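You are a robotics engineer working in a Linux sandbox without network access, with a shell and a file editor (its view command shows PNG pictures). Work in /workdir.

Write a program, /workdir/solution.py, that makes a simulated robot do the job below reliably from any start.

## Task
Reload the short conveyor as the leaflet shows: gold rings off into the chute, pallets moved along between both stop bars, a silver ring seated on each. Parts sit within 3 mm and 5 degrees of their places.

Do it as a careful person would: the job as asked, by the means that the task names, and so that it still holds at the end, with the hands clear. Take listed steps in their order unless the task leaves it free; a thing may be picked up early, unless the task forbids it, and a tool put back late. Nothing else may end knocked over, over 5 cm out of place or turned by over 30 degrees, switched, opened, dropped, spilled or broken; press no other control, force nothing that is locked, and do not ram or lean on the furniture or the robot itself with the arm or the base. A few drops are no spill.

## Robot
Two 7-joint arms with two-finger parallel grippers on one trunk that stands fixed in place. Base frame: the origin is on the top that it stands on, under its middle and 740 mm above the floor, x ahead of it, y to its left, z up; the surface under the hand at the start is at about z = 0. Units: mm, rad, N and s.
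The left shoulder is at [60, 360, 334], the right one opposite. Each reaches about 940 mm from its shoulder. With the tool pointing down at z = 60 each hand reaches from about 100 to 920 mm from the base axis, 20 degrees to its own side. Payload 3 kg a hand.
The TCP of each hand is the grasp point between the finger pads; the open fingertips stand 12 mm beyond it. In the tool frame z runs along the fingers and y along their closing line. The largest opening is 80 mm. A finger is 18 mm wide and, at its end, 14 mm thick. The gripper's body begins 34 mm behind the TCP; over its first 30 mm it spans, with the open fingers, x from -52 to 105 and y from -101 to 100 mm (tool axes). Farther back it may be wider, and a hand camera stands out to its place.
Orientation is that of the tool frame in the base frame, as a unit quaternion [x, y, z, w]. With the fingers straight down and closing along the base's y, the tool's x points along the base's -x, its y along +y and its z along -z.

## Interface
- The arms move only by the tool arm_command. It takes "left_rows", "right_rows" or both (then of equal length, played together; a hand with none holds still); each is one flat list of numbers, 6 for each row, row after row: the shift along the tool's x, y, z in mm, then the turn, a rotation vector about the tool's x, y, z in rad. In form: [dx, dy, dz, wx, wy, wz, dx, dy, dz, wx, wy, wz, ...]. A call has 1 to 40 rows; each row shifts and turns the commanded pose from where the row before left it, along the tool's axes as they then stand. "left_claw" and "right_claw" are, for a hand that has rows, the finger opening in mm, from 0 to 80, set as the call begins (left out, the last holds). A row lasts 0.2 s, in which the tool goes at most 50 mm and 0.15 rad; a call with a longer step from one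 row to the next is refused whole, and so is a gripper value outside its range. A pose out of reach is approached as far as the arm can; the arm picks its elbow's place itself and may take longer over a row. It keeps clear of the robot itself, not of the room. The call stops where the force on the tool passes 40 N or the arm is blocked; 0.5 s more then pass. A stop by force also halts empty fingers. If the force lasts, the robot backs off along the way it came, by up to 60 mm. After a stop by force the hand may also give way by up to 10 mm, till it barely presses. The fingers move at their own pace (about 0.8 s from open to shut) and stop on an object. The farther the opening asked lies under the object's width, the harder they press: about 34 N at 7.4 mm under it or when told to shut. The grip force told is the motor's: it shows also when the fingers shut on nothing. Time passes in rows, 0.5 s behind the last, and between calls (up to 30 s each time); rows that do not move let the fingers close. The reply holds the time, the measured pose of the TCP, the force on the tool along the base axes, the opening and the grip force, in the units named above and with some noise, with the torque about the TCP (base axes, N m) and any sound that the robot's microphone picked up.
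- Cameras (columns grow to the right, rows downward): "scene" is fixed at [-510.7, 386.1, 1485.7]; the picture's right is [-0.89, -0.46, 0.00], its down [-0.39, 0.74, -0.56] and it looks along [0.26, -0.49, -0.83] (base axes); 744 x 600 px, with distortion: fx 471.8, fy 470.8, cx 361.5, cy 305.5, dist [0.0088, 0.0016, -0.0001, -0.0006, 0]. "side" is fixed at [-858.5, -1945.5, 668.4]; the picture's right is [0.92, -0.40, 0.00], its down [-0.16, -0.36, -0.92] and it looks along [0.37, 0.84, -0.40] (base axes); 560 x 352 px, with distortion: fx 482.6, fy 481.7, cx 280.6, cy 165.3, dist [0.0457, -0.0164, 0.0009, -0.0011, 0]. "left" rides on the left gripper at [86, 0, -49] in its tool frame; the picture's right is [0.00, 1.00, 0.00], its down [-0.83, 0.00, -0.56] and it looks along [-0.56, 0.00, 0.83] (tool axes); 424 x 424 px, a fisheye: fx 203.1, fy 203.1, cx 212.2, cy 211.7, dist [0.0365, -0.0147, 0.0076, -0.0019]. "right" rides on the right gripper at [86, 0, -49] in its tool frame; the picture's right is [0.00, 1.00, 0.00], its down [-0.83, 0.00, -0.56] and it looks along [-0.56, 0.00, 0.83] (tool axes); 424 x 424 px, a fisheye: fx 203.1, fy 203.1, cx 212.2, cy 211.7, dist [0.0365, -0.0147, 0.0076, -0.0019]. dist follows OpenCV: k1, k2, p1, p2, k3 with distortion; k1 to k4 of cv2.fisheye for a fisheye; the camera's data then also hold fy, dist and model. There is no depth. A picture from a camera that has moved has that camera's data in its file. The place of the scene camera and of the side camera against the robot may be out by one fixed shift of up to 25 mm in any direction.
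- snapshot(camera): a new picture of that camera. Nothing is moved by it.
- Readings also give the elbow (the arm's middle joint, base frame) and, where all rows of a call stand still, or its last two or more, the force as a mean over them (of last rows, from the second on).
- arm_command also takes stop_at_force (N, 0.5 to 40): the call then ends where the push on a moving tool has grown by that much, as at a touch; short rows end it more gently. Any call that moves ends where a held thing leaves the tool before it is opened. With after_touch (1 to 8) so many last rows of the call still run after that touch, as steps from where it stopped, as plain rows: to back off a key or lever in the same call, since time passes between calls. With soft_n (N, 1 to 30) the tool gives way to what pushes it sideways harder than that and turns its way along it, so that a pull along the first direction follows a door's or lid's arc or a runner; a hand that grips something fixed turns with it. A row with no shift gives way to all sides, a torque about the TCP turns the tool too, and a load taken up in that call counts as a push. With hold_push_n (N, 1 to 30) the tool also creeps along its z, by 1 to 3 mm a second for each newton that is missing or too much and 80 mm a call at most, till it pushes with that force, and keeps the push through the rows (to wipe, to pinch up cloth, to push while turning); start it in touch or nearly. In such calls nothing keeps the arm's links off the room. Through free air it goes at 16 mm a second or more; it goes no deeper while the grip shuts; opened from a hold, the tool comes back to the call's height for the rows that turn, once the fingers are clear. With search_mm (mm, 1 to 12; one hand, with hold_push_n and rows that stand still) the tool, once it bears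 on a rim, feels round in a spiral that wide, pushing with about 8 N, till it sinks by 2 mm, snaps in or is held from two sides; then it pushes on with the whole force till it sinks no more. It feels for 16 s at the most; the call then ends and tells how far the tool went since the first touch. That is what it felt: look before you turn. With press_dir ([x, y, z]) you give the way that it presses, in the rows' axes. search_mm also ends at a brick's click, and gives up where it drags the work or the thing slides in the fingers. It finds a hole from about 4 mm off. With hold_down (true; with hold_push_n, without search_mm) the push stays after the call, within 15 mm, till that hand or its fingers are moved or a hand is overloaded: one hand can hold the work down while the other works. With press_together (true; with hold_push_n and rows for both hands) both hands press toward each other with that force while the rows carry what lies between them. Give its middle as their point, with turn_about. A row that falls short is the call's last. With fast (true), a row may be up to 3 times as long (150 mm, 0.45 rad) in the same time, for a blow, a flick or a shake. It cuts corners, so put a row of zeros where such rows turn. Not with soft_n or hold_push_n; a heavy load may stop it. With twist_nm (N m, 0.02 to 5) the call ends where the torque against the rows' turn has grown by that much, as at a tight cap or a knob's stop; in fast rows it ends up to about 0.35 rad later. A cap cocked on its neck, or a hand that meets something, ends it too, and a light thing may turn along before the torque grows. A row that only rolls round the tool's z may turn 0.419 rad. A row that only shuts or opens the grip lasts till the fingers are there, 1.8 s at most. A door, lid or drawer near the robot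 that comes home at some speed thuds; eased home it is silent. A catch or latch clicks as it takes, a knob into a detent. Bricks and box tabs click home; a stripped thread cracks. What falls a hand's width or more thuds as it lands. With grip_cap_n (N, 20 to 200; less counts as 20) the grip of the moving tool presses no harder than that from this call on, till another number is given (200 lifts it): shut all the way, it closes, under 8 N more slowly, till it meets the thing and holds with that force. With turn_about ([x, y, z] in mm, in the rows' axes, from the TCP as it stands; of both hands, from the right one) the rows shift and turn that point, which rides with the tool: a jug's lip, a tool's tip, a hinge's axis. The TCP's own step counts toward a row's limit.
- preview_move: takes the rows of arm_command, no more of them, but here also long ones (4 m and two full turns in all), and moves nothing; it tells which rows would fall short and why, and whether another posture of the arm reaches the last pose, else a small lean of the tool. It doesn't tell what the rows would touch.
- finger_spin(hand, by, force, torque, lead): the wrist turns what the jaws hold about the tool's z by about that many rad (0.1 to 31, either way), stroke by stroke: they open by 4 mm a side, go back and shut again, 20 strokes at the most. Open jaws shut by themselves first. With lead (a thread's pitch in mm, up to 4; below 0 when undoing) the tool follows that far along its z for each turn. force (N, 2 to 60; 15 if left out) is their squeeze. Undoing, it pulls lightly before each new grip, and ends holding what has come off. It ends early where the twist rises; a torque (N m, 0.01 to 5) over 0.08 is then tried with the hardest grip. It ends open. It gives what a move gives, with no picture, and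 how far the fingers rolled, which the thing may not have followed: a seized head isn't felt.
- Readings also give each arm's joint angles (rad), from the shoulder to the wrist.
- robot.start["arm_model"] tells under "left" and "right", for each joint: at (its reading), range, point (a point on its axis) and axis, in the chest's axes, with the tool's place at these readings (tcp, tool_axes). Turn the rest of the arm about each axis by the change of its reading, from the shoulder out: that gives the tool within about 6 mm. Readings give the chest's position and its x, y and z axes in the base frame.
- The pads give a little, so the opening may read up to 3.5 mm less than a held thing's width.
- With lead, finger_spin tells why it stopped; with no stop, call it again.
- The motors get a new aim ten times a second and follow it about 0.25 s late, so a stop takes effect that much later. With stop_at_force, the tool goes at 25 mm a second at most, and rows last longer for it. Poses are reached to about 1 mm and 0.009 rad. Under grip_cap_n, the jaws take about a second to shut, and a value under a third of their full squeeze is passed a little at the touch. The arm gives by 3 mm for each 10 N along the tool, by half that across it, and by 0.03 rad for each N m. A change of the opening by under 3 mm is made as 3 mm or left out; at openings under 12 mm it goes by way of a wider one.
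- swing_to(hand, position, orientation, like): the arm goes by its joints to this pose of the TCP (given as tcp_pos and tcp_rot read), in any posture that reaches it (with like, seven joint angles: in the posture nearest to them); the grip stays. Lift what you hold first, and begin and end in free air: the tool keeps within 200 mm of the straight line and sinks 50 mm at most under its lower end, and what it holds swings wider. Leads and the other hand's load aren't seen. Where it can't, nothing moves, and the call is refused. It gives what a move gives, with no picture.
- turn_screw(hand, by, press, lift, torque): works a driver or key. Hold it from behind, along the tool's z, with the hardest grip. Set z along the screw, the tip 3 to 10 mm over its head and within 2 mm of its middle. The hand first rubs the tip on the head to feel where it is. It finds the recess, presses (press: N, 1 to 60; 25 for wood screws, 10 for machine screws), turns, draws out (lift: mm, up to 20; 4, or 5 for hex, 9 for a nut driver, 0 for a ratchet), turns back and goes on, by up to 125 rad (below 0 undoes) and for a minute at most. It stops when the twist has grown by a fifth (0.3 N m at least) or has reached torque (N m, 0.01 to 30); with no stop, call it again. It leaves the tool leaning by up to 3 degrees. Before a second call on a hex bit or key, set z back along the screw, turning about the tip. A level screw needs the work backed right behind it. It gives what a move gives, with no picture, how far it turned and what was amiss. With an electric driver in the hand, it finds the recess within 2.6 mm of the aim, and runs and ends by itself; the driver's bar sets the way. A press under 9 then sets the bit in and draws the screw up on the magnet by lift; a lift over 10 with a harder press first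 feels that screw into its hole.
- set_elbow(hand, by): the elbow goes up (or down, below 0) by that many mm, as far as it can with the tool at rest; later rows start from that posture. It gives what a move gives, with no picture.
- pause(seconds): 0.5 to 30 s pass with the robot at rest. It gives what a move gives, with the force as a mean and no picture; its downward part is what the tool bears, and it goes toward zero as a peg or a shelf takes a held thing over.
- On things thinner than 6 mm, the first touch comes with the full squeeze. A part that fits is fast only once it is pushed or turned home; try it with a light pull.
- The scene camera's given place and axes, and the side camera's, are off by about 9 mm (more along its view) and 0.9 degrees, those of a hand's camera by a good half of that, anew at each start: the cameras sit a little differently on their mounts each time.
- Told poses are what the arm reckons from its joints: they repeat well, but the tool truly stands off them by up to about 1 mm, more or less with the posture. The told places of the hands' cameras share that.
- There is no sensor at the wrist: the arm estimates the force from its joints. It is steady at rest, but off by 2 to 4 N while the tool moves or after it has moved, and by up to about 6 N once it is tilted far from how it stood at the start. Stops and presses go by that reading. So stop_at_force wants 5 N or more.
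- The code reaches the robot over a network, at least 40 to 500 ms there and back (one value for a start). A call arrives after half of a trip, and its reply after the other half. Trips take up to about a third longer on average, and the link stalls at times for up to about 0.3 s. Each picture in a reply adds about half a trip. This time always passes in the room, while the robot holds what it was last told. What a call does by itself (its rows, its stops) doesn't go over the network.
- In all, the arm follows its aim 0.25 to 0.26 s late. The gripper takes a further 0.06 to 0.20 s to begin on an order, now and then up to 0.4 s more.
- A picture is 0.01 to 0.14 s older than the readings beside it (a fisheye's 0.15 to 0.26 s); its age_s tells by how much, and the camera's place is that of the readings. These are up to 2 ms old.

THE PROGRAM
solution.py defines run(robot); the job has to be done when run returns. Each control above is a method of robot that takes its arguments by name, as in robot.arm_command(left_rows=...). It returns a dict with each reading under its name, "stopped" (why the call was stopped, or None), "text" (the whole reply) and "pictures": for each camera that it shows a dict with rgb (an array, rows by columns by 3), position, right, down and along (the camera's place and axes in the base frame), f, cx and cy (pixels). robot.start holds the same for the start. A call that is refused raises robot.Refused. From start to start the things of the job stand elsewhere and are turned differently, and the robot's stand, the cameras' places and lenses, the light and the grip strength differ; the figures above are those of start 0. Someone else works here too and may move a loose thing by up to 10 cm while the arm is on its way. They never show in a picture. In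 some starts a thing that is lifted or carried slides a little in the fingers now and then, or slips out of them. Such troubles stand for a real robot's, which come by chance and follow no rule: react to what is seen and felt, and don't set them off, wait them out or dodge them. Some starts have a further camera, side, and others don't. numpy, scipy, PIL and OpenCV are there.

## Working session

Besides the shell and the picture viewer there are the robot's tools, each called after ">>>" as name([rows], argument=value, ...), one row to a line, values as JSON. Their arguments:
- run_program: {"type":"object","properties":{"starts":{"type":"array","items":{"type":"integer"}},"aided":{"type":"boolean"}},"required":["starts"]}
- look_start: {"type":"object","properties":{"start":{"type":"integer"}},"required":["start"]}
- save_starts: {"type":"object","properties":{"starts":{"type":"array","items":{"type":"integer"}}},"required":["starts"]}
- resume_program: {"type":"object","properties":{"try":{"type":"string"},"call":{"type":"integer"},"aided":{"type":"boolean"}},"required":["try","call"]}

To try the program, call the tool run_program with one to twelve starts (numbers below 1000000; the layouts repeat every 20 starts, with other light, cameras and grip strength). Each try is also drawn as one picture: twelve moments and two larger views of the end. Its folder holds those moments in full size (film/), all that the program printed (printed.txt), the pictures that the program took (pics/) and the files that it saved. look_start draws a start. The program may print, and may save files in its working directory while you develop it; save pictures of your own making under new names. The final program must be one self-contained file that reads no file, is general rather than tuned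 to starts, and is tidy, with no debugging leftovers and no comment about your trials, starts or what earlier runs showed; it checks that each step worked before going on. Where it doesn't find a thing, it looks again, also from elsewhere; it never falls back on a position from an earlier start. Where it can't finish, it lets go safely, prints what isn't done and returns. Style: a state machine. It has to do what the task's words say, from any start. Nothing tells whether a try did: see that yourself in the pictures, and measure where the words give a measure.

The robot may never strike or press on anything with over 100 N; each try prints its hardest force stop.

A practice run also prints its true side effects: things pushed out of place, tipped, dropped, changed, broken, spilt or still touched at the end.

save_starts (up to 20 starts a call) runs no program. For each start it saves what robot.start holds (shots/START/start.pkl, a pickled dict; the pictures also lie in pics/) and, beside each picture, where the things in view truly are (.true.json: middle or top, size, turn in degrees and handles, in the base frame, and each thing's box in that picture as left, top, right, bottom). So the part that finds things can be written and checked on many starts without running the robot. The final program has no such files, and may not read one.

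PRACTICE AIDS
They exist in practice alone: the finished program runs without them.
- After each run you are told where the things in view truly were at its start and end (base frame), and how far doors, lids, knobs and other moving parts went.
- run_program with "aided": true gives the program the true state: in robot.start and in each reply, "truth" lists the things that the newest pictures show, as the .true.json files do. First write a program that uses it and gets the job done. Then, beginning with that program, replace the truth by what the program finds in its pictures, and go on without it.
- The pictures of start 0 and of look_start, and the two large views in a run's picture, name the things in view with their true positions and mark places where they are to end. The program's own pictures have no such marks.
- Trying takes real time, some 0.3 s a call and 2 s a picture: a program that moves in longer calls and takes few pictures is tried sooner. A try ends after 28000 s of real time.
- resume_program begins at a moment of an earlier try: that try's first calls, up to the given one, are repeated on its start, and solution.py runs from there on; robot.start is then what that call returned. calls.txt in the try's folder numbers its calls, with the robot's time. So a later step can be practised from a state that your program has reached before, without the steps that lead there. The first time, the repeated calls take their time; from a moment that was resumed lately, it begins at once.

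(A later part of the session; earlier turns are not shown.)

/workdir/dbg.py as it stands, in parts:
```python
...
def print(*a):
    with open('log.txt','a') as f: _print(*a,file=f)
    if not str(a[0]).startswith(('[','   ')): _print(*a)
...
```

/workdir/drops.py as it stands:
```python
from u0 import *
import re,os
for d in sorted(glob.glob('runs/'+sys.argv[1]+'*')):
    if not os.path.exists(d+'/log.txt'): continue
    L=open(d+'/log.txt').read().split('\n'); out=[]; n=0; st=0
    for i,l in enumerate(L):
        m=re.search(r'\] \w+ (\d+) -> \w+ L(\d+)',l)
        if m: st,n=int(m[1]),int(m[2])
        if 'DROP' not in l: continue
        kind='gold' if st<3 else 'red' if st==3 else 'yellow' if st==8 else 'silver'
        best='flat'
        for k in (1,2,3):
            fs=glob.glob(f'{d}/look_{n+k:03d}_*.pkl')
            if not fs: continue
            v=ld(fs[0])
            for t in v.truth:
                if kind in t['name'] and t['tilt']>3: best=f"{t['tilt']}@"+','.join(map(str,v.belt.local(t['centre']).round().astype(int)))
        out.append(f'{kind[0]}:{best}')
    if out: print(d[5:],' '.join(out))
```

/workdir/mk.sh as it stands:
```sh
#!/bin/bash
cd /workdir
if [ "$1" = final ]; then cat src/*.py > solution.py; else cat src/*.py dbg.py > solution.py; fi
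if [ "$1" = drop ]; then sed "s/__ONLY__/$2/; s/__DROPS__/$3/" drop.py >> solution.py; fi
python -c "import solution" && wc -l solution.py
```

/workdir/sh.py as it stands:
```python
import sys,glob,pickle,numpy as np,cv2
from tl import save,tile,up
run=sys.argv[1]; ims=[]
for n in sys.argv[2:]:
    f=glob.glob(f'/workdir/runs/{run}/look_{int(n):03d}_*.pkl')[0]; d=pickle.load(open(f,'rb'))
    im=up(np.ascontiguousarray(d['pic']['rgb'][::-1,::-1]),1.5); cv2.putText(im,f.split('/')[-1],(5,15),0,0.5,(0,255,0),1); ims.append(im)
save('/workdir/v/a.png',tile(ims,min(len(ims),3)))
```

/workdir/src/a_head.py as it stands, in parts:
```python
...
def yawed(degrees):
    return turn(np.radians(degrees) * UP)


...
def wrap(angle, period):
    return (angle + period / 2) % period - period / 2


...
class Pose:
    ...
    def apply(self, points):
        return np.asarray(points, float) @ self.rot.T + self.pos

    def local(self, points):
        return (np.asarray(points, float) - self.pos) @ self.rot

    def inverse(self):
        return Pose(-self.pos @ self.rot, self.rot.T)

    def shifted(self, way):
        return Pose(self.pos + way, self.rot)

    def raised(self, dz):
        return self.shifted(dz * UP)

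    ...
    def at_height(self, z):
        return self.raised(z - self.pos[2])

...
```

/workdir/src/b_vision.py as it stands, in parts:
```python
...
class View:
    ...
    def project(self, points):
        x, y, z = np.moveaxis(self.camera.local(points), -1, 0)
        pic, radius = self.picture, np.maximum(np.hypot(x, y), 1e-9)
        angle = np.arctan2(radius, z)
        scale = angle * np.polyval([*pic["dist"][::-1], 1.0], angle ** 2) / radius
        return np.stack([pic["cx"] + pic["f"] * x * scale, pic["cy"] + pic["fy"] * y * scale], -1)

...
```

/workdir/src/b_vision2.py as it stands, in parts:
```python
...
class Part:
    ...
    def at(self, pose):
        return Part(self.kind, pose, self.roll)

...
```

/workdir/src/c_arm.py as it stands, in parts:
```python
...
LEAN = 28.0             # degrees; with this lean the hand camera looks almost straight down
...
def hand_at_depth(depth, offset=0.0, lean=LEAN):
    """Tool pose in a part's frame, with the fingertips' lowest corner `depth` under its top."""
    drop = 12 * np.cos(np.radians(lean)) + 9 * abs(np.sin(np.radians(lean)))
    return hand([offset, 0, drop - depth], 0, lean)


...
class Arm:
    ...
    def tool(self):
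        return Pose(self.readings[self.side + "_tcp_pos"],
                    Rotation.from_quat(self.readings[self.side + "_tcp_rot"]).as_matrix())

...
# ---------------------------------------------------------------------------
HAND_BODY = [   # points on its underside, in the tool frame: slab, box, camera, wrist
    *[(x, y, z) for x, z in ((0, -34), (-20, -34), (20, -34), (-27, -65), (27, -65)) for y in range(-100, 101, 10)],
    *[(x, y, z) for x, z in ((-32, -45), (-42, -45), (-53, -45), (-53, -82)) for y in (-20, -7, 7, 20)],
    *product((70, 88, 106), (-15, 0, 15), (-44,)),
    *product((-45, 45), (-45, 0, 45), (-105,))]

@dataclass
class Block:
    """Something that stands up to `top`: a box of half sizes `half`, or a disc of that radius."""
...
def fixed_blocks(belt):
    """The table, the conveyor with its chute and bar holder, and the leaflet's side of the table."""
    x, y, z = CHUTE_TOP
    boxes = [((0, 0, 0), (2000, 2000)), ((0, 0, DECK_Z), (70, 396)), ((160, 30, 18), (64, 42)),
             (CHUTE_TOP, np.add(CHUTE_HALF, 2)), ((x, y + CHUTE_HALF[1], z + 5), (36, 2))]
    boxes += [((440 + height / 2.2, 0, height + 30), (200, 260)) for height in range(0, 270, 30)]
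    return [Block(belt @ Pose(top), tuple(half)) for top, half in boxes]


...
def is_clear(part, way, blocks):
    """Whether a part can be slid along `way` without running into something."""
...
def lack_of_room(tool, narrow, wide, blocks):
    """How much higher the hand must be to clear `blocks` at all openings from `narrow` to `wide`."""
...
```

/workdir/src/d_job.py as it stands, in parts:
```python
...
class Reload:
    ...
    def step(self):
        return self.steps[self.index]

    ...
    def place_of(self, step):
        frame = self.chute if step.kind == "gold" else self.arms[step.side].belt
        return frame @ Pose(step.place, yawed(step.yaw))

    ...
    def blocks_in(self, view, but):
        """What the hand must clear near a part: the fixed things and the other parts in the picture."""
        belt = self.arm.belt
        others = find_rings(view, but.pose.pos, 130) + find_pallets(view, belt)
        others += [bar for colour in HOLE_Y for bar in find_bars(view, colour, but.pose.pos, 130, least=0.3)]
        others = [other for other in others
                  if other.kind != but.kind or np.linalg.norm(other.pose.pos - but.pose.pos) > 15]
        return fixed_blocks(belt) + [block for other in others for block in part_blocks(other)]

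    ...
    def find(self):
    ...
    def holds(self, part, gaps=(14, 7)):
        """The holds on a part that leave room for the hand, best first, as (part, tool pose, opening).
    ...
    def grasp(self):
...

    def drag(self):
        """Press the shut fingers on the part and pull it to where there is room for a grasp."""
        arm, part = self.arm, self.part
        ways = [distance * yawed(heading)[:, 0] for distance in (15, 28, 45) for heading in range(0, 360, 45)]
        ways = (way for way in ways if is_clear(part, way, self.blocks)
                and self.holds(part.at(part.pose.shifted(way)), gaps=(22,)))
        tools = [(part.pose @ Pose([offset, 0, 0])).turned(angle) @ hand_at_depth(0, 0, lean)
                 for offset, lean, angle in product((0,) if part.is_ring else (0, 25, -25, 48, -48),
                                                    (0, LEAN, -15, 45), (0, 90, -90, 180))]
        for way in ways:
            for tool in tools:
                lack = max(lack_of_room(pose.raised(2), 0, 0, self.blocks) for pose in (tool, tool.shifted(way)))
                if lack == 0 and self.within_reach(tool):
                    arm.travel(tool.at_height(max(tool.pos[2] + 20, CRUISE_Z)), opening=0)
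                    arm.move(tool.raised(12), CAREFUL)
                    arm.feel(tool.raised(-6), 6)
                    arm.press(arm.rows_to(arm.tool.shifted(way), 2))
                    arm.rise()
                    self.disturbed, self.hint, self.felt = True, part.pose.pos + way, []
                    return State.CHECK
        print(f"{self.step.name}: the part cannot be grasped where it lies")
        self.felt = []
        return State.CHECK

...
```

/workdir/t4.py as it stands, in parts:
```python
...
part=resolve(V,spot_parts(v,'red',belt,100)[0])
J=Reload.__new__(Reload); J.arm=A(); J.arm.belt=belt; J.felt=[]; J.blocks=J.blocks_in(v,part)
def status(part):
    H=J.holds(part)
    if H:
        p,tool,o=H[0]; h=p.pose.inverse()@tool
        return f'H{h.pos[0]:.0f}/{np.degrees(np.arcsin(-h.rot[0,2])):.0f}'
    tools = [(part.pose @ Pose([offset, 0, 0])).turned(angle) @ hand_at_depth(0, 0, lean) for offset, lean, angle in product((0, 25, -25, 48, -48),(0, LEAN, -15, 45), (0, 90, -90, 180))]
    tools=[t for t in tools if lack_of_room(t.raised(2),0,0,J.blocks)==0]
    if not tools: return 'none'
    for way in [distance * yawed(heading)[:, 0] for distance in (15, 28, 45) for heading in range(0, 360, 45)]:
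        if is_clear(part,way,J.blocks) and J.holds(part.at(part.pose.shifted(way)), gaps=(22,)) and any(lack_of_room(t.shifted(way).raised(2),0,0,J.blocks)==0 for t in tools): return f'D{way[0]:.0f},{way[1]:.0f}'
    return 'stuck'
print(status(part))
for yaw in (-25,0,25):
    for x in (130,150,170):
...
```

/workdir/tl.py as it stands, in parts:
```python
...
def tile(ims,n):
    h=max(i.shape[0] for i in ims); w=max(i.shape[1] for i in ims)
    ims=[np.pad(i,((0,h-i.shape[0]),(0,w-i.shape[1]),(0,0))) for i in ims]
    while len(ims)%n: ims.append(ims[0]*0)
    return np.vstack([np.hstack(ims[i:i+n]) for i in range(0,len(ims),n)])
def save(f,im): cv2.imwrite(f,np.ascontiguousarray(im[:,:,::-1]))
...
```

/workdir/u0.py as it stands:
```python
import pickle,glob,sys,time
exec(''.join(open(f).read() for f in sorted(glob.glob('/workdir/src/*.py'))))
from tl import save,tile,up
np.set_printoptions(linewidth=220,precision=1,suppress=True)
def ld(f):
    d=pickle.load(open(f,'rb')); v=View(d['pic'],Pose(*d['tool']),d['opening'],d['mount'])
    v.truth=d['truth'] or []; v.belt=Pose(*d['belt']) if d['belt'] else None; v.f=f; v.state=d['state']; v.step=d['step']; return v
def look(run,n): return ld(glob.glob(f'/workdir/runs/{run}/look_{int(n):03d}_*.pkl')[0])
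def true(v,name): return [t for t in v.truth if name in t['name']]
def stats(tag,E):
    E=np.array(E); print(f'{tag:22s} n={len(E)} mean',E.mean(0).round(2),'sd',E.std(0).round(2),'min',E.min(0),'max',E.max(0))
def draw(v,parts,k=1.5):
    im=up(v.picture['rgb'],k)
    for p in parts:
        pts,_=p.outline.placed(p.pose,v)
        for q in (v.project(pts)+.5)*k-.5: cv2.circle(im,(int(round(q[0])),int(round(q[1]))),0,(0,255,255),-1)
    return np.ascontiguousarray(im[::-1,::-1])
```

```bash
cd /workdir && python - <<'E'
s=open('src/d_job.py').read()
old=s[s.index("    def drag(self):"):s.index("        for way in ways:")]
s=s.replace(old,'''    def drag(self):
        """Press the shut fingers on the part and pull it to where there is more room for a grasp."""
        def crowding(way):
            moved = part.at(part.pose.shifted(way))
            return 0.0 if self.holds(moved, gaps=(22,)) else lack_of_room(moved.pose @ hand_at_depth(6), 0, 80, blocks)

        arm, part, blocks = self.arm, self.part, self.blocks
        ways = [distance * yawed(heading)[:, 0] for distance in (15, 28, 45) for heading in range(0, 360, 45)]
        ways = sorted((way for way in ways if is_clear(part, way, blocks)), key=crowding)
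        tools = [Pose(part.pose.apply([offset, 0, 0]), yawed(yaw)) @ hand_at_depth(0, 0, lean) for offset, lean, yaw
                 in product((0,) if part.is_ring else (0, 25, -25, 48, -48), (0, LEAN, -15, 45), (0, 45, -45, 90, -90))]
''')
s=s.replace("lack = max(lack_of_room(pose.raised(2), 0, 0, self.blocks) for pose","lack = max(lack_of_room(pose.raised(2), 0, 0, blocks) for pose")
open('src/d_job.py','w').write(s)
s=open('t4.py').read()
a=s.index("    tools = [(part"); b=s.index("print(status(part))")
s=s[:a]+'''    blocks=J.blocks
    def crowding(way):
        moved = part.at(part.pose.shifted(way))
        return 0.0 if J.holds(moved, gaps=(22,)) else lack_of_room(moved.pose @ hand_at_depth(6), 0, 80, blocks)
    ways = [distance * yawed(heading)[:, 0] for distance in (15, 28, 45) for heading in range(0, 360, 45)]
    ways = sorted((way for way in ways if is_clear(part, way, blocks)), key=crowding)
    tools = [(offset,lean,yaw,Pose(part.pose.apply([offset, 0, 0]), yawed(yaw)) @ hand_at_depth(0, 0, lean)) for offset, lean, yaw in product((0,) if part.is_ring else (0, 25, -25, 48, -48), (0, LEAN, -15, 45), (0, 45, -45, 90, -90))]
    tools=[t for t in tools if lack_of_room(t[3].raised(2),0,0,blocks)==0]
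    if not tools: return 'none'
    for way in ways:
        for t in tools:
            if lack_of_room(t[3].shifted(way).raised(2),0,0,J.blocks)==0: return f'D{way[0]:.0f},{way[1]:.0f} c{crowding(way):.0f} {t[:3]}'
    return 'stuck'
'''+s[b:].replace('(-25,0,25)','(25,50,90)')
open('t4.py','w').write(s)
E
time python t4.py
```

```text
none
25 130 ['H-25/28', 'D11,11 c40 (0, 0, -45)', 'D11,-11 c31 (0, 0, 45)', 'D-0,-28 c40 (0, 0, 45)', 'none']
25 150 ['H-25/28', 'D28,0 c21 (0, 0, 45)', 'D15,0 c51 (0, 0, -45)', 'D15,0 c51 (-25, 0, 45)', 'D-0,-28 c51 (48, 0, 0)']
25 170 ['H-25/28', 'D15,0 c24 (0, 0, 0)', 'D15,0 c46 (25, 0, 0)', 'D15,0 c46 (25, 0, 0)', 'D15,0 c46 (25, 0, 0)']
50 130 ['D15,0 c0 (0, 0, 0)', 'D0,15 c22 (0, 0, -45)', 'D15,0 c22 (0, 0, 45)', 'D-11,-11 c42 (0, 0, 45)', 'none']
50 150 ['H0/28', 'D-15,0 c15 (0, 0, 45)', 'D-15,0 c22 (0, 0, 45)', 'D45,0 c0 (-25, 0, -45)', 'D-0,-15 c51 (-25, 28.0, -45)']
50 170 ['H0/28', 'D11,11 c0 (0, 0, 0)', 'D-28,0 c22 (0, 0, -45)', 'D-15,0 c51 (-25, 0, 45)', 'D-0,-15 c51 (25, 0, 0)']
90 130 ['D15,0 c15 (0, 0, 0)', 'D28,0 c21 (0, 0, -45)', 'D28,0 c21 (0, 0, 45)', 'D28,0 c32 (-25, 0, 45)', 'D-0,-15 c37 (-25, 0, 45)']
90 150 ['D15,0 c15 (0, 0, 0)', 'D15,0 c21 (0, 0, 45)', 'D15,0 c21 (0, 0, -45)', 'D15,0 c32 (-25, 0, -45)', 'D11,-11 c32 (-25, 0, -45)']
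90 170 ['D-15,0 c15 (0, 0, 0)', 'D-15,0 c30 (0, 0, 45)', 'D-15,0 c21 (0, 0, -45)', 'D-11,11 c32 (-25, 0, -45)', 'D-11,-11 c32 (-25, 28.0, 0)']
real	0m19.286s
user	0m19.236s
sys	0m0.100s
```

```bash
cd /workdir && ./mk.sh drop "range(12)" 1
```

```text
1485 solution.py
```

>>> run_program(starts=[8,26,33,34], aided=true)

```text
start 8: the program ran to its end; ended at 972 s after 831 calls; force stops 0; side effects: none; picture: runs/023_start8/film.png
truly, at the start (base frame, mm): gold hub ring middle [308.0, 75.0, 98.0], turned 180.0 degrees; small pallet middle [308.0, 75.0, 71.0], turned -90.0 degrees; silver hub ring middle [446.0, -124.0, 15.0], turned -173.0 degrees; gold hub ring middle [308.0, 185.0, 98.0], turned 180.0 degrees; small pallet middle [308.0, 185.0, 71.0], turned -90.0 degrees; silver hub ring middle [457.0, -213.0, 15.0], turned -173.0 degrees; gold hub ring middle [308.0, 295.0, 98.0], turned 180.0 degrees; small pallet middle [308.0, 295.0, 71.0], turned -90.0 degrees; silver hub ring middle [467.0, -303.0, 15.0], turned -173.0 degrees; red stop bar middle [468.0, 18.0, 24.0], turned -90.0 degrees; yellow stop bar middle [468.0, -38.0, 24.0], turned -90.0 degrees; conveyor leaflet middle [650.0, -28.0, 133.0], turned -89.0 degrees; blank tray middle [457.0, -213.0, 6.0], turned -83.0 degrees
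truly, at the end (base frame, mm): gold hub ring middle [432.0, 177.0, 61.0], turned 91.0 degrees; small pallet middle [307.0, -325.0, 71.0], turned -90.0 degrees; silver hub ring middle [307.0, -221.0, 98.0], turned -174.0 degrees; gold hub ring middle [432.0, 236.0, 61.0], turned 92.0 degrees; small pallet middle [307.0, -221.0, 71.0], turned -90.0 degrees; silver hub ring middle [431.0, -258.0, 33.0], turned -83.0 degrees; small pallet middle [307.0, -117.0, 71.0], turned -90.0 degrees; silver hub ring middle [307.0, -325.0, 98.0], turned -174.0 degrees; red stop bar middle [308.0, -385.0, 66.0], turned -90.0 degrees; yellow stop bar middle [308.0, -52.0, 66.0], turned -90.0 degrees; accordion spring middle [362.0, -519.0, 15.0], turned -90.0 degrees; accordion spring middle [318.0, -519.0, 15.0], turned -90.0 degrees; accordion spring middle [362.0, -563.0, 15.0], turned -90.0 degrees; accordion spring middle [274.0, -519.0, 15.0], turned -90.0 degrees; accordion spring middle [318.0, -563.0, 15.0], turned -90.0 degrees; accordion spring middle [274.0, -563.0, 15.0], turned -90.0 degrees
gold ring 1 into the chute: the part slipped out
gold ring 2 into the chute: the part slipped out
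gold ring 3 into the chute: the part slipped out
red stop bar into its holes: the part slipped out
red stop bar into its holes: the part slipped out
yellow stop bar into its holes: the part slipped out
silver ring onto pallet 1: the part slipped out
silver ring onto pallet 2: the part slipped out
silver ring onto pallet 3: the part was not found
Not done: silver ring onto pallet 3

start 26: the program ran to its end; ended at 589 s after 498 calls; force stops 0; side effects: none; picture: runs/023_start26/film.png
truly, at the start (base frame, mm): gold hub ring middle [258.0, 175.0, 98.0], turned 180.0 degrees; small pallet middle [258.0, 175.0, 71.0], turned -90.0 degrees; silver hub ring middle [408.0, -40.0, 15.0], turned 179.0 degrees; gold hub ring middle [258.0, 285.0, 98.0], turned 180.0 degrees; small pallet middle [258.0, 285.0, 71.0], turned -90.0 degrees; silver hub ring middle [406.0, -130.0, 15.0], turned 179.0 degrees; gold hub ring middle [258.0, 395.0, 98.0], turned 180.0 degrees; small pallet middle [258.0, 395.0, 71.0], turned -90.0 degrees; silver hub ring middle [404.0, -220.0, 15.0], turned 179.0 degrees; red stop bar middle [418.0, 118.0, 24.0], turned -90.0 degrees; yellow stop bar middle [418.0, 62.0, 24.0], turned -90.0 degrees; conveyor leaflet middle [593.0, 53.0, 133.0], turned -91.0 degrees; blank tray middle [406.0, -130.0, 6.0], turned -91.0 degrees
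truly, at the end (base frame, mm): gold hub ring middle [383.0, 276.0, 61.0], turned 91.0 degrees; small pallet middle [257.0, 174.0, 71.0], turned -90.0 degrees; silver hub ring middle [408.0, -40.0, 15.0], turned 179.0 degrees; gold hub ring middle [384.0, 337.0, 61.0], turned -71.0 degrees; small pallet middle [258.0, 284.0, 71.0], turned -90.0 degrees; silver hub ring middle [406.0, -130.0, 15.0], turned 179.0 degrees; gold hub ring middle [386.0, 402.0, 61.0], turned -53.0 degrees; small pallet middle [258.0, 393.0, 71.0], turned -90.0 degrees; silver hub ring middle [404.0, -220.0, 15.0], turned 179.0 degrees; red stop bar middle [323.0, 116.0, 8.0], turned -67.0 degrees; yellow stop bar middle [418.0, 62.0, 24.0], turned -90.0 degrees; accordion spring middle [312.0, -419.0, 15.0], turned -90.0 degrees; accordion spring middle [312.0, -463.0, 15.0], turned -90.0 degrees; clutch roller middle [312.0, -507.0, 15.0], turned -180.0 degrees; accordion spring middle [268.0, -419.0, 15.0], turned -90.0 degrees; accordion spring middle [268.0, -463.0, 15.0], turned -90.0 degrees
gold ring 1 into the chute: the part slipped out
gold ring 2 into the chute: the part slipped out
gold ring 2 into the chute: the part slipped out
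gold ring 3 into the chute: the part slipped out
red stop bar into its holes: the part slipped out
red stop bar into its holes: the part was not found
Not done: red stop bar into its holes; pallets along the conveyor; pallet 1 into its place; pallet 2 into its place; pallet 3 into its place; yellow stop bar into its holes; silver ring onto pallet 1; silver ring onto pallet 2; silver ring onto pallet 3

start 33: the program ran to its end; ended at 1932 s after 1278 calls; force stops 1, the hardest at 40 N; side effects: none; picture: runs/023_start33/film.png
truly, at the start (base frame, mm): gold hub ring middle [258.0, 125.0, 98.0], turned 180.0 degrees; small pallet middle [258.0, 125.0, 71.0], turned -90.0 degrees; silver hub ring middle [380.0, -148.0, 15.0], turned -172.0 degrees; gold hub ring middle [258.0, 235.0, 98.0], turned 180.0 degrees; small pallet middle [258.0, 235.0, 71.0], turned -90.0 degrees; silver hub ring middle [392.0, -237.0, 15.0], turned -172.0 degrees; gold hub ring middle [258.0, 345.0, 98.0], turned 180.0 degrees; small pallet middle [258.0, 345.0, 71.0], turned -90.0 degrees; silver hub ring middle [404.0, -326.0, 15.0], turned -172.0 degrees; red stop bar middle [418.0, 68.0, 24.0], turned -90.0 degrees; yellow stop bar middle [418.0, 12.0, 24.0], turned -90.0 degrees; conveyor leaflet middle [590.0, 15.0, 133.0], turned -90.0 degrees; blank tray middle [392.0, -237.0, 6.0], turned -82.0 degrees
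truly, at the end (base frame, mm): gold hub ring middle [383.0, 227.0, 61.0], turned 81.0 degrees; small pallet middle [258.0, -275.0, 71.0], turned -90.0 degrees; silver hub ring middle [257.0, -171.0, 98.0], turned 123.0 degrees; gold hub ring middle [382.0, 286.0, 61.0], turned 32.0 degrees; small pallet middle [257.0, -171.0, 71.0], turned -90.0 degrees; silver hub ring middle [257.0, -275.0, 98.0], turned -172.0 degrees; gold hub ring middle [382.0, 348.0, 61.0], turned -49.0 degrees; small pallet middle [257.0, -67.0, 71.0], turned -90.0 degrees; silver hub ring middle [257.0, -68.0, 98.0], turned -142.0 degrees; red stop bar middle [258.0, -335.0, 66.0], turned -90.0 degrees; yellow stop bar middle [258.0, -3.0, 66.0], turned -90.0 degrees; accordion spring middle [312.0, -469.0, 15.0], turned -90.0 degrees; accordion spring middle [312.0, -513.0, 15.0], turned -90.0 degrees; accordion spring middle [268.0, -469.0, 15.0], turned -90.0 degrees; accordion spring middle [268.0, -513.0, 15.0], turned -90.0 degrees; clutch roller middle [312.0, -557.0, 15.0], turned -180.0 degrees
gold ring 1 into the chute: the part slipped out
gold ring 2 into the chute: the part slipped out
gold ring 3 into the chute: the part slipped out
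red stop bar into its holes: the part slipped out
yellow stop bar into its holes: the part slipped out
silver ring onto pallet 1: the part slipped out
silver ring onto pallet 2: the part slipped out
silver ring onto pallet 2: the part slipped out
silver ring onto pallet 2: the part slipped out
drag: the pose is out of reach
silver ring onto pallet 3: the part slipped out
yellow stop bar into its holes: the part slipped out
The conveyor is reloaded.

start 34: the program ran to its end; ended at 1084 s after 909 calls; force stops 0; side effects: none; picture: runs/023_start34/film.png
truly, at the start (base frame, mm): gold hub ring middle [258.0, 75.0, 98.0], turned 180.0 degrees; small pallet middle [258.0, 75.0, 71.0], turned -90.0 degrees; silver hub ring middle [424.0, -120.0, 15.0], turned 179.0 degrees; gold hub ring middle [258.0, 185.0, 98.0], turned 180.0 degrees; small pallet middle [258.0, 185.0, 71.0], turned -90.0 degrees; silver hub ring middle [422.0, -210.0, 15.0], turned 179.0 degrees; gold hub ring middle [258.0, 295.0, 98.0], turned 180.0 degrees; small pallet middle [258.0, 295.0, 71.0], turned -90.0 degrees; silver hub ring middle [420.0, -300.0, 15.0], turned 179.0 degrees; red stop bar middle [418.0, 18.0, 24.0], turned -90.0 degrees; yellow stop bar middle [418.0, -38.0, 24.0], turned -90.0 degrees; conveyor leaflet middle [591.0, -13.0, 133.0], turned -90.0 degrees; blank tray middle [422.0, -210.0, 6.0], turned -91.0 degrees
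truly, at the end (base frame, mm): gold hub ring middle [382.0, 176.0, 61.0], turned -28.0 degrees; small pallet middle [258.0, -325.0, 71.0], turned -90.0 degrees; silver hub ring middle [257.0, -118.0, 98.0], turned 179.0 degrees; gold hub ring middle [383.0, 235.0, 61.0], turned 78.0 degrees; small pallet middle [258.0, -221.0, 71.0], turned -90.0 degrees; silver hub ring middle [258.0, -222.0, 98.0], turned -106.0 degrees; gold hub ring middle [382.0, 296.0, 61.0], turned 32.0 degrees; small pallet middle [257.0, -117.0, 71.0], turned -90.0 degrees; silver hub ring middle [257.0, -326.0, 98.0], turned 179.0 degrees; red stop bar middle [258.0, -385.0, 66.0], turned -90.0 degrees; yellow stop bar middle [258.0, -53.0, 66.0], turned -90.0 degrees; accordion spring middle [312.0, -519.0, 15.0], turned -90.0 degrees; accordion spring middle [268.0, -519.0, 15.0], turned -90.0 degrees; accordion spring middle [312.0, -563.0, 15.0], turned -90.0 degrees; accordion spring middle [268.0, -563.0, 15.0], turned -90.0 degrees; accordion spring middle [224.0, -519.0, 15.0], turned -90.0 degrees
gold ring 1 into the chute: the part slipped out
gold ring 2 into the chute: the part slipped out
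gold ring 3 into the chute: the part slipped out
red stop bar into its holes: the part slipped out
yellow stop bar into its holes: the part slipped out
silver ring onto pallet 1: the part slipped out
silver ring onto pallet 2: the part slipped out
silver ring onto pallet 3: the part slipped out
The conveyor is reloaded.
```

```bash
cd /workdir && python drops.py 023
```

```text
023_start26 g:flat g:11@133,276,66 g:flat r:90@65,57,8
023_start33 g:flat g:flat g:flat r:flat y:flat s:flat s:180@129,-166,15 s:flat
023_start34 g:flat g:37@68,254,76 g:12@118,209,66 r:flat y:90@174,-14,27 s:flat s:flat s:flat
023_start8 g:38@68,333,77 g:37@67,232,77 g:flat r:90@134,36,26 y:flat s:flat s:90@124,-217,33
```

```bash
cd /workdir && cat runs/023_start33/log.txt | awk '/find 10/{p=1} p' | grep -v "recover\|held moved\|slipped out" | sed 's/  */ /g' | cut -c1-135 | awk 'NR>3' | head -90
```

```text
[981] check 10 -> FIND L125 
[985] find 10 -> GRASP L129 silver [ 129. -166.3 23.1] tilt 9 yaw -2 roll 180 ERR [-0. -0.7 -3.1] tt 180
[1004] grasp 10 -> CARRY L130 silver [ 128.6 -166.6 23.7] tilt 9 yaw -2 roll 180 ERR [-0.4 -0.9 -2.4] tt 180 tcp-top [ 0.8 -0.1 2.8] w 
[1020] carry 10 EXC Slipped tool [320.6 63.8 136.5] w 0.0 look 130
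[1034] check 10 -> FIND L131 
[1038] find 10 -> GRASP L135 silver [ 99.7 -82.8 21.7] tilt 0 yaw -0 roll 0 ERR [-0.3 -0.1 -0.5] tt 0
 feel 12 left [0.2 0.5 3.8] F [-2.0, -0.2, 10.7] 
[1059] grasp 10 -> CARRY L136 silver [ 99.8 -82.7 20.5] tilt 0 yaw -0 roll 0 ERR [-0.2 -0. -1.7] tt 0 tcp-top [1.1 0.5 5.7] w 57.7
[1076] carry 10 EXC Slipped tool [357.2 -74. 106.5] w 14.1 look 136
[1085] check 10 -> FIND L137 
[1089] find 10 -> GRASP L141 silver [130.7 -50.4 21.3] tilt 0 yaw -1 roll 0 ERR [-1.3 0.3 -0.9] tt 0
 feel 12 left [-0.3 0.8 9.9] F [3.0, 0.9, 2.0] stop
 feel 12 left [-0.2 0.8 9.9] F [2.2, -0.7, 2.5] stop
[1108] grasp 10 -> RECOVER L142 silver [130.6 -50.6 19.7] tilt 0 yaw 44 roll 0 ERR [-1.4 0. -2.5] tt 0 tcp-top [-0.2 0.8 13.2] w 72.2
[1130] check 10 -> FIND L143 
[1135] find 10 -> GRASP L147 silver [130.5 -50.5 21.4] tilt 0 yaw -0 roll 0 ERR [-1.4 0.2 -0.7] tt 0
 feel 12 left [0.8 0.2 8.2] F [1.5, 2.3, 2.2] stop
 feel 12 left [ 0.9 -0.4 7.9] F [3.2, 0.8, -0.9] stop
[1153] grasp 10 -> RECOVER L148 silver [130.8 -50.4 19.1] tilt 0 yaw -45 roll 0 ERR [-1.2 0.3 -3.1] tt 0 tcp-top [ 0.9 -0.4 13.9] w 72.
[1178] check 10 -> FIND L149 
[1181] find 10 -> GRASP L153 silver [130.8 -50.5 21. ] tilt 0 yaw 0 roll 0 ERR [-1.2 0.2 -1.2] tt 0
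[1199] grasp 10 -> DRAG L153 silver [130.8 -50.5 21. ] tilt 0 yaw 0 roll 0 ERR [-1.2 0.2 -1.2] tt 0 tcp-top [ 37.5 -70.2 113.7] w 79.9
 feel 6 left [-0.4 0. 7.4] F [0.7, 1.1, 0.5] stop
 press {} moved [14.2 0.3 -0.1] F [-3.5, 1.3, 11.4]
[1199] drag 10 -> CHECK L153 
[1214] check 10 -> FIND L154 
[1218] find 10 -> GRASP L158 silver [144.7 -50.3 20.9] tilt 0 yaw 0 roll 0 ERR [-1.3 -0.7 -1.3] tt 0
 feel 12 left [ 0.2 0.1 10.6] F [1.3, -0.3, 2.3] stop
 feel 12 left [ 0.2 0.3 10.5] F [1.8, -0.2, 3.1] stop
[1237] grasp 10 -> RECOVER L159 silver [144.6 -50.5 20.5] tilt 0 yaw 45 roll 0 ERR [-1.4 -0.8 -1.7] tt 0 tcp-top [ 0.2 0.3 12.4] w 65.1
[1262] check 10 -> FIND L160 
[1266] find 10 -> GRASP L164 silver [144.8 -50.1 21.6] tilt 0 yaw -0 roll 0 ERR [-1.2 -0.4 -0.6] tt 0
 feel 12 left [-0.1 0.7 5.4] F [0.6, -0.3, 1.4] stop
 feel 12 left [0. 0.3 5.6] F [1.3, 0.3, -0.2] stop
[1284] grasp 10 -> RECOVER L165 silver [144.9 -50.1 20.1] tilt 0 yaw -45 roll 0 ERR [-1.1 -0.4 -2.1] tt 0 tcp-top [ 0. 0.3 13.2] w 72.2
[1309] check 10 -> FIND L166 
[1313] find 10 -> GRASP L170 silver [144.9 -50.4 21.2] tilt 0 yaw 0 roll 0 ERR [-1.1 -0.7 -0.9] tt 0
[1330] grasp 10 -> DRAG L170 silver [144.9 -50.4 21.2] tilt 0 yaw 0 roll 0 ERR [-1.1 -0.7 -0.9] tt 0 tcp-top [ 38.3 -69.8 113.8] w 79.9
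 feel 6 left [0. 0.5 7.2] F [0.5, 0.3, 0.0] stop
 press {} moved [-8.7 -8.9 0.1] F [3.2, 3.9, 8.8]
[1330] drag 10 -> CHECK L170 
[1345] check 10 -> FIND L171 
[1349] find 10 -> GRASP L175 silver [135.7 -59.3 21.5] tilt 0 yaw -1 roll 0 ERR [-1.3 -0.6 -0.7] tt 0
 feel 12 left [-1.3 -0.2 11.8] F [2.0, 0.7, 0.5] stop
 feel 12 left [-0.2 -0.5 11.5] F [1.1, -1.0, -1.1] stop
[1367] grasp 10 -> RECOVER L176 silver [135.5 -59.3 20. ] tilt 0 yaw 29 roll 0 ERR [-1.5 -0.7 -2.2] tt 0 tcp-top [-0.2 -0.5 12.9] w 72.
[1392] check 10 -> FIND L177 
[1396] find 10 -> GRASP L181 silver [135.7 -59.2 20.9] tilt 0 yaw -0 roll 0 ERR [-1.3 -0.5 -1.2] tt 0
 feel 12 left [0.8 0.8 9.5] F [0.9, 0.7, 3.8] stop
 feel 12 left [-0.3 0.1 8.7] F [0.6, 0.3, 1.6] stop
[1415] grasp 10 -> RECOVER L182 silver [135.8 -59. 20.2] tilt 0 yaw -45 roll 0 ERR [-1.2 -0.3 -1.9] tt 0 tcp-top [-0.3 0.1 10. ] w 72.2
[1440] check 10 -> FIND L183 
[1444] find 10 -> GRASP L187 silver [135.7 -59.2 21.4] tilt 0 yaw -1 roll 0 ERR [-1.3 -0.5 -0.7] tt 0
 feel 12 left [1.1 0.5 7.9] F [3.0, 1.0, 0.1] stop
 feel 12 left [ 1.1 -0. 8. ] F [3.2, 0.7, 0.3] stop
[1464] grasp 10 -> RECOVER L188 silver [135.9 -59.2 18.9] tilt 0 yaw -16 roll 0 ERR [-1. -0.5 -3.2] tt 0 tcp-top [ 1.1 -0. 14. ] w 65.1
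[1489] check 10 -> FIND L189 
[1493] find 10 -> GRASP L193 silver [135.6 -59.3 20.9] tilt 0 yaw -1 roll 0 ERR [-1.4 -0.6 -1.3] tt 0
[1511] grasp 10 -> DRAG L193 silver [135.6 -59.3 20.9] tilt 0 yaw -1 roll 0 ERR [-1.4 -0.6 -1.3] tt 0 tcp-top [ 38.9 -69.2 113.9] w 79.
 feel 6 left [ 1.2 -0.3 10.7] F [5.0, 0.4, 1.1] stop
 press {} moved [-4.3 -5.9 -2.8] F [20.5, 13.5, 7.6]
[1511] drag 10 EXC Blocked the pose is out of reach tool [379. -59.7 128.5] w 0.0 look 193
drag: the pose is out of reach
[1537] check 10 -> FIND L194 
[1542] find 10 -> GRASP L198 silver [134.5 -61.4 20.9] tilt 0 yaw -1 roll 0 ERR [-0.5 0.2 -1.2] tt 0
[1561] grasp 10 -> CARRY L199 silver [134.3 -61.5 20.4] tilt 0 yaw -46 roll 0 ERR [-0.7 0.2 -1.7] tt 0 tcp-top [-0.5 0.1 8.1] w 57.4
[1579] carry 10 -> SEAT L200 
 feel 8 left [-0.1 0.2 1.4] F [3.3, -0.6, -4.5] stop
[1590] seat 10 -> CHECK L201 
[1602] check 10 -> CHECK L202 miss [-0.8 0. 0.1] tilt 0.0 ERR [-1.4 -0.3 -0.1] tt 0
[1605] check 11 -> FIND L203 
[1610] find 11 -> GRASP L207 silver [ 147.9 -343.2 24.9] tilt 0 yaw -0 roll 0 ERR [-0.1 -0.5 -1.3] tt 0
[1631] grasp 11 -> CARRY L208 silver [ 147.7 -343.1 23.7] tilt 0 yaw -0 roll 0 ERR [-0.3 -0.4 -2.4] tt 0 tcp-top [-0.5 -0.1 0.8] w 57.7
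 DROP leg 1 u 0.40 at [ 90.2 -241. 134.3]
[1661] check 11 -> FIND L209 
[1666] find 11 -> GRASP L213 silver [ 119.7 -211.4 24.9] tilt 0 yaw -0 roll 0 ERR [-0.3 -0.7 -1.2] tt 0
[1687] grasp 11 -> CARRY L214 silver [ 119.3 -211.2 24.3] tilt 0 yaw -0 roll 0 ERR [-0.7 -0.5 -1.9] tt 0 tcp-top [-0.8 0.1 1.9] w 57.7
[1705] carry 11 -> SEAT L215 
 feel 8 left [-0.3 0.3 2.2] F [3.3, -1.2, -3.4] stop
[1715] seat 11 -> CHECK L216 
[1728] check 11 -> CHECK L217 miss [-0.5 0.1 1.2] tilt 0.0 ERR [-1.1 0.3 1. ] tt 0
[1731] check 0 -> CHECK L218 miss [-0.3 -0.3 -0.8] tilt 0.0 ERR [-0.6 1.1 -0.8] tt 0
[1743] check 1 -> CHECK L219 miss [ 1.1 -0.5 -1. ] tilt 0.0 ERR [-0.7 1. -1. ] tt 0
[1746] check 2 -> CHECK L220 miss [-0.7 0.6 -0.5] tilt 0.0 ERR [-0.6 1.1 -0.4] tt 0
[1750] check 3 -> CHECK L221 miss [ 0.6 -0.1 -0.1] tilt 0.0 ERR [-0.4 -0.4 -0.2] tt 0
[1761] check 4 -> CHECK L222 miss [-0.3 -5.1 0. ] tilt 0.0 ERR [0.2 1.1 0. ] tt 0
[1771] check 5 -> CHECK L223 miss [ 0.2 -0.3 0. ] tilt 0.0 ERR [-0.8 -0.3 -0.1] tt 0
[1782] check 6 -> CHECK L224 miss [-0.7 -0.8 0. ] tilt 0.0 ERR [-0.7 -0.5 -0.1] tt 0
[1786] check 7 -> CHECK L225 miss [-0.4 -0.4 0. ] tilt 0.0 ERR [-0.3 0.2 -0.1] tt 0
[1790] check 8 -> FIND L226 miss [-0.6 -2.6 7.3] tilt 0.0 ERR [ 0.4 -0.9 0.2] tt 6
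```

```bash
cd /workdir && cat > t6.py <<'E'
from u0 import *
class A: pass
for n,ztop,dz in ((136,20.5,5.7),(142,19.7,13.2),(148,19.1,13.9),(159,20.5,12.4),(165,20.1,13.2),(176,20,12.9),(182,20.2,10),(188,18.9,14),(199,20.4,8.1)):
    v=look('023_start33',n); belt=v.belt; tool=v.tool.at_height(ztop+dz); rel=belt.inverse()@tool
    w=look('023_start33',n-3); J=Reload.__new__(Reload); J.arm=A(); J.arm.belt=belt
    B=J.blocks_in(w,Part('silver',tool.at_height(ztop)))
    P=rel.apply(HAND_BODY); over=P[P[:,0]<71]; k=over[:,2].argmin()
    print(n,'tcp',rel.pos,'yaw %.0f lean %.0f'%(wrap(rel.yaw+180,360),np.degrees(np.arccos(-rel.rot[2,2]))),'nblocks',len(B)-14,'lowest over deck',over[k],np.array(HAND_BODY)[P[:,0]<71][k],'lack',round(lack_of_room(tool,58,v.opening,B),1), 'w',v.opening)
E
python t6.py; python sh.py 023_start33 139 142 159
```

```text
136 tcp [ 99.4 -83.4  26.3] yaw -0 lean 28 nblocks 14 lowest over deck [ 58.1 -98.2  98. ] [ 70 -15 -44] lack 0.0 w 71.8
142 tcp [130.3 -50.5  33. ] yaw 44 lean 42 nblocks 14 lowest over deck [66.1 26.8 71.5] [ 20 100 -34] lack 0.0 w 72.2
148 tcp [131.1 -49.9  33.1] yaw -45 lean 42 nblocks 9 lowest over deck [  65.7 -126.1   71.5] [  20 -100  -34] lack 0.0 w 72.2Traceback (most recent call last):
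  File "/workdir/t6.py", line 7, in <module>
    P=rel.apply(HAND_BODY); over=P[P[:,0]<71]; k=over[:,2].argmin()
                                                 ~~~~~~~~~~~~~~~~^^
ValueError: attempt to get argmin of an empty sequence
```

View /workdir/v/a.png

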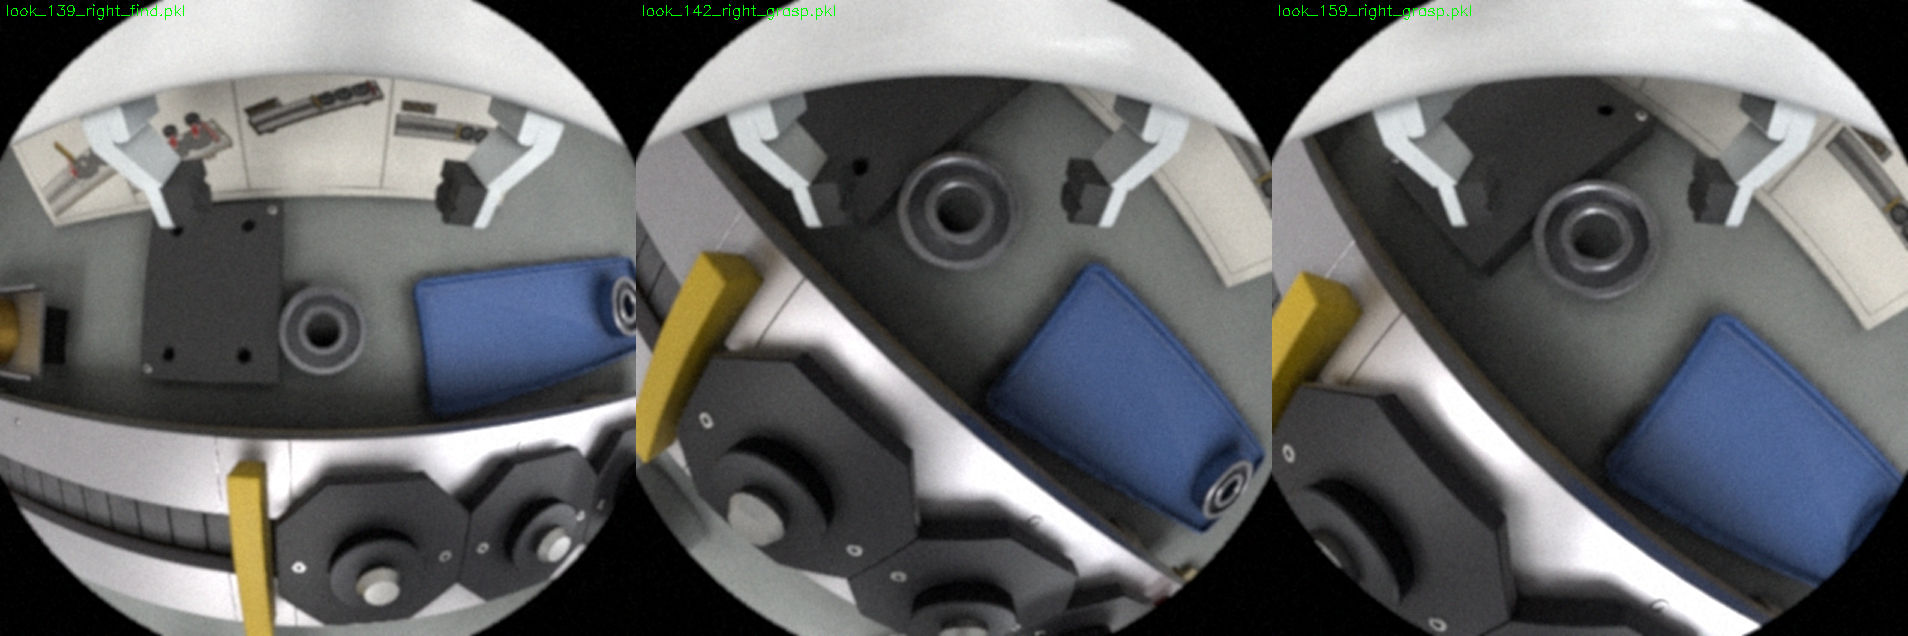

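```bash
cd /workdir && cat > t6.py <<'E'
from u0 import *
def rect(v,z,x0,x1,y0,y1,s=0.5):
    X,Y=np.meshgrid(np.arange(x1,x0,-s),np.arange(y1,y0,-s),indexing='ij')
    im=cv2.remap(v.picture['rgb'],v.project(v.belt.apply(np.stack([X,Y,0*X+z],-1))).astype(np.float32),None,cv2.INTER_CUBIC)
    im=np.clip(im*1.5,0,255).astype(np.uint8)
    for x in range(-100,300,20):
        if x0<x<x1: r=int((x1-x)/s); cv2.line(im,(0,r),(25,r),(0,255,0),1); cv2.putText(im,str(x),(27,r+4),0,.4,(0,255,0))
    for y in range(-400,400,20):
        if y0<y<y1: c=int((y1-y)/s); cv2.line(im,(c,0),(c,25),(0,255,0),1); cv2.putText(im,str(y),(c-12,38),0,.4,(0,255,0))
    return im
ims=[]
v=look('023_start33',139); im=rect(v,18,40,280,-110,130)
cv2.rectangle(im,(int((130-72)/.5),int((280-224)/.5)),(int((130+12)/.5),int((280-96)/.5)),(255,0,0),1); ims.append(im)
import re
L=open('runs/023_start26/log.txt').read(); print(L[-900:])
fs=sorted(glob.glob('runs/023_start26/look_*find.pkl'))[-8:]
print([(f[-22:],ld(f).belt.local(ld(f).camera.pos).round()) for f in fs])
for f in (fs[0],fs[-5]): ims.append(rect(ld(f),16,-20,220,-60,180))
save('v/a.png',tile(ims,3))
E
python t6.py
```

```text
6 1.6] tt 0 w 56.6
[490] seat 2 -> CHECK L83 
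[499] check 2 -> CHECK L84 miss [ 0.3 -0.1 -1.3] tilt 0.0 ERR [-0.9 -1.1 -1.4] tt 0
[502] check 3 -> FIND L85 
[510] find 3 -> GRASP L89 red [160.2  58.2  41.5] tilt 0 yaw -0 roll 0 ERR [ 0.5 -0.4 -0.5] tt 0
[522] grasp 3 -> CARRY L90 red [160.2  58.2  41.4] tilt 0 yaw 0 roll 0 ERR [ 0.6 -0.4 -0.6] tt 0 tcp-top [-0.6  0.1 -2.8] w 15.7
      DROP leg 1 u 0.45 at [ 91.3  28.3 144. ]
red stop bar into its holes: the part slipped out
[539] recover 3 -> CHECK L90 
[546] check 3 -> FIND L91 
red stop bar into its holes: the part was not found
[548] find 3 -> FINISH L101 
[584] finish 3 -> END L101 
Not done: red stop bar into its holes; pallets along the conveyor; pallet 1 into its place; pallet 2 into its place; pallet 3 into its place; yellow stop bar into its holes; silver ring onto pallet 1; silver ring onto pallet 2; silver ring onto pallet 3

[('ook_094_right_find.pkl', array([ 65.,  40., 220.])), ('ook_095_right_find.pkl', array([ 105., -303.,  309.])), ('ook_096_right_find.pkl', array([127.,  36., 311.])), ('ook_097_right_find.pkl', array([ 63.,  52., 220.])), ('ook_098_right_find.pkl', array([-24., -64., 310.])), ('ook_099_right_find.pkl', array([ -24., -224.,  310.])), ('ook_100_right_find.pkl', array([ -25., -384.,  310.])), ('ook_101_right_find.pkl', array([ 36., 157., 308.]))]
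```

View /workdir/v/a.png

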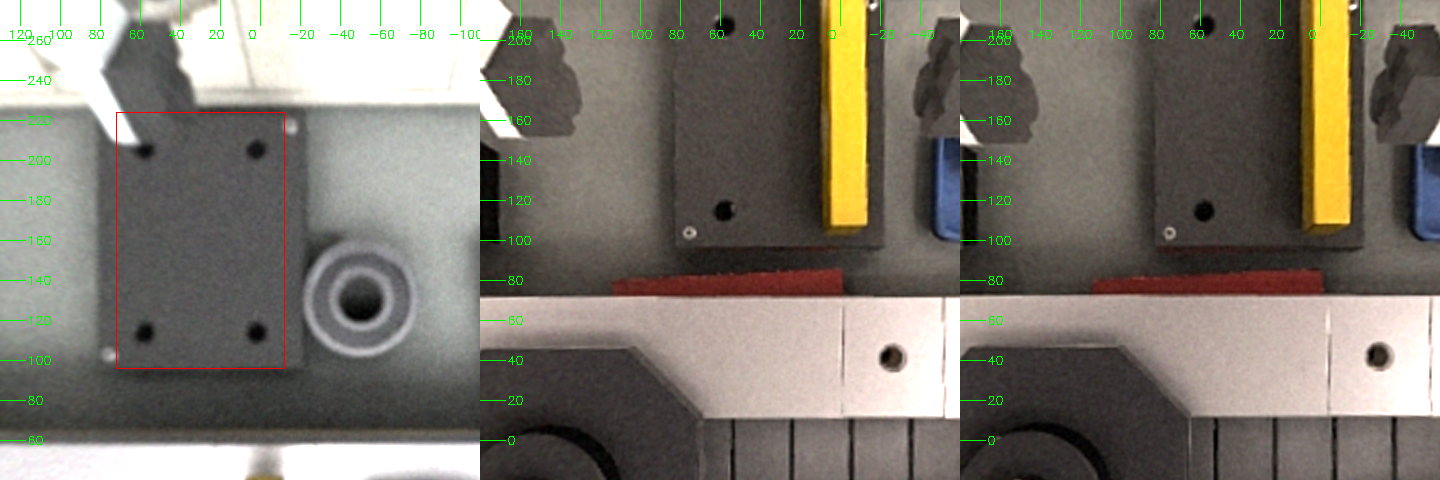

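```bash
cd /workdir && python - <<'E'
s=open('src/c_arm.py').read()
s=s.replace("((160, 30, 18), (64, 42))","((160, 30, 18), (64, 52))")
old=s[s.index("HAND_BODY = ["):s.index("@dataclass\nclass Block")]
s=s.replace(old,'''HAND_BODY = [   # points round its underside, in the tool frame: slab, box, camera, wrist
    *[(x, y, z) for x, z in ((0, -33), (-11, -33), (11, -33), (-21, -33), (21, -33), (-30, -65), (30, -65))
      for y in range(-105, 106, 10)],
    *[(x, y, z) for x, z in ((-32, -44), (-43, -44), (-54, -44), (-54, -82)) for y in (-22, -7, 7, 22)],
    *product(range(60, 125, 12), range(-24, 25, 12), (-42,)),
    *product((-45, 45), (-45, 0, 45), (-105,))]


''')
open('src/c_arm.py','w').write(s)
s=open('src/d_job.py').read()
s=s.replace('''        others = [other for other in others
                  if other.kind != but.kind''','''        others += [Part(step.kind, self.place_of(step)) for step in self.steps
                   if step.done and not step.kind == but.kind == "pallet"]
        others = [other for other in others
                  if other.kind != but.kind''')
s=s.replace("the fixed things and the other parts in the picture.","the fixed things, the placed parts and those in the picture.")
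open('src/d_job.py','w').write(s)
E
python - <<'E'
exec(open('/workdir/u0.py').read())
for f in sorted(glob.glob('runs/023_start8/look_*.pkl'))[-26:]:
    v=ld(f); t=[t for t in v.truth if 'silver' in t['name'] and t['tilt']>60]
    if t: print(f[-24:],v.belt.local(v.camera.pos).round(),v.belt.local(t[0]['centre']).round(),t[0]['yaw'])
E
```

```text
look_140_right_check.pkl [ -12. -183.  244.] [ 124. -217.   33.] -83.0
/look_141_right_find.pkl [ -24. -183.  304.] [ 124. -217.   33.] -83.0
/look_142_right_find.pkl [126. -86. 214.] [ 124. -217.   33.] -83.0
/look_143_right_find.pkl [126. -17. 215.] [ 124. -217.   33.] -83.0
/look_144_right_find.pkl [ 126. -156.  213.] [ 124. -217.   33.] -83.0
look_145_right_grasp.pkl [ 90. -85. 151.] [ 124. -217.   33.] -83.0
look_146_right_carry.pkl [  29. -182.  215.] [ 124. -217.   33.] -83.0
/look_147_right_seat.pkl [ -50. -183.  223.] [ 124. -217.   33.] -83.0
look_148_right_check.pkl [ -12. -182.  244.] [ 124. -217.   33.] -83.0
look_149_right_check.pkl [-12. -78. 244.] [ 124. -217.   33.] -83.0
/look_150_right_find.pkl [ 106. -132.  304.] [ 124. -217.   33.] -83.0
/look_151_right_find.pkl [ 105. -301.  305.] [ 124. -217.   33.] -83.0
/look_152_right_find.pkl [126.  37. 305.] [ 124. -217.   33.] -83.0
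/look_153_right_find.pkl [-24. -61. 305.] [ 124. -217.   33.] -83.0
/look_154_right_find.pkl [ -24. -222.  304.] [ 124. -217.   33.] -83.0
/look_155_right_find.pkl [ -25. -382.  304.] [ 124. -217.   33.] -83.0
/look_156_right_find.pkl [ 35. 158. 304.] [ 124. -217.   33.] -83.0
```

```bash
cd /workdir && python sh.py 023_start8 144 150 151
```

```text
(no output)
```

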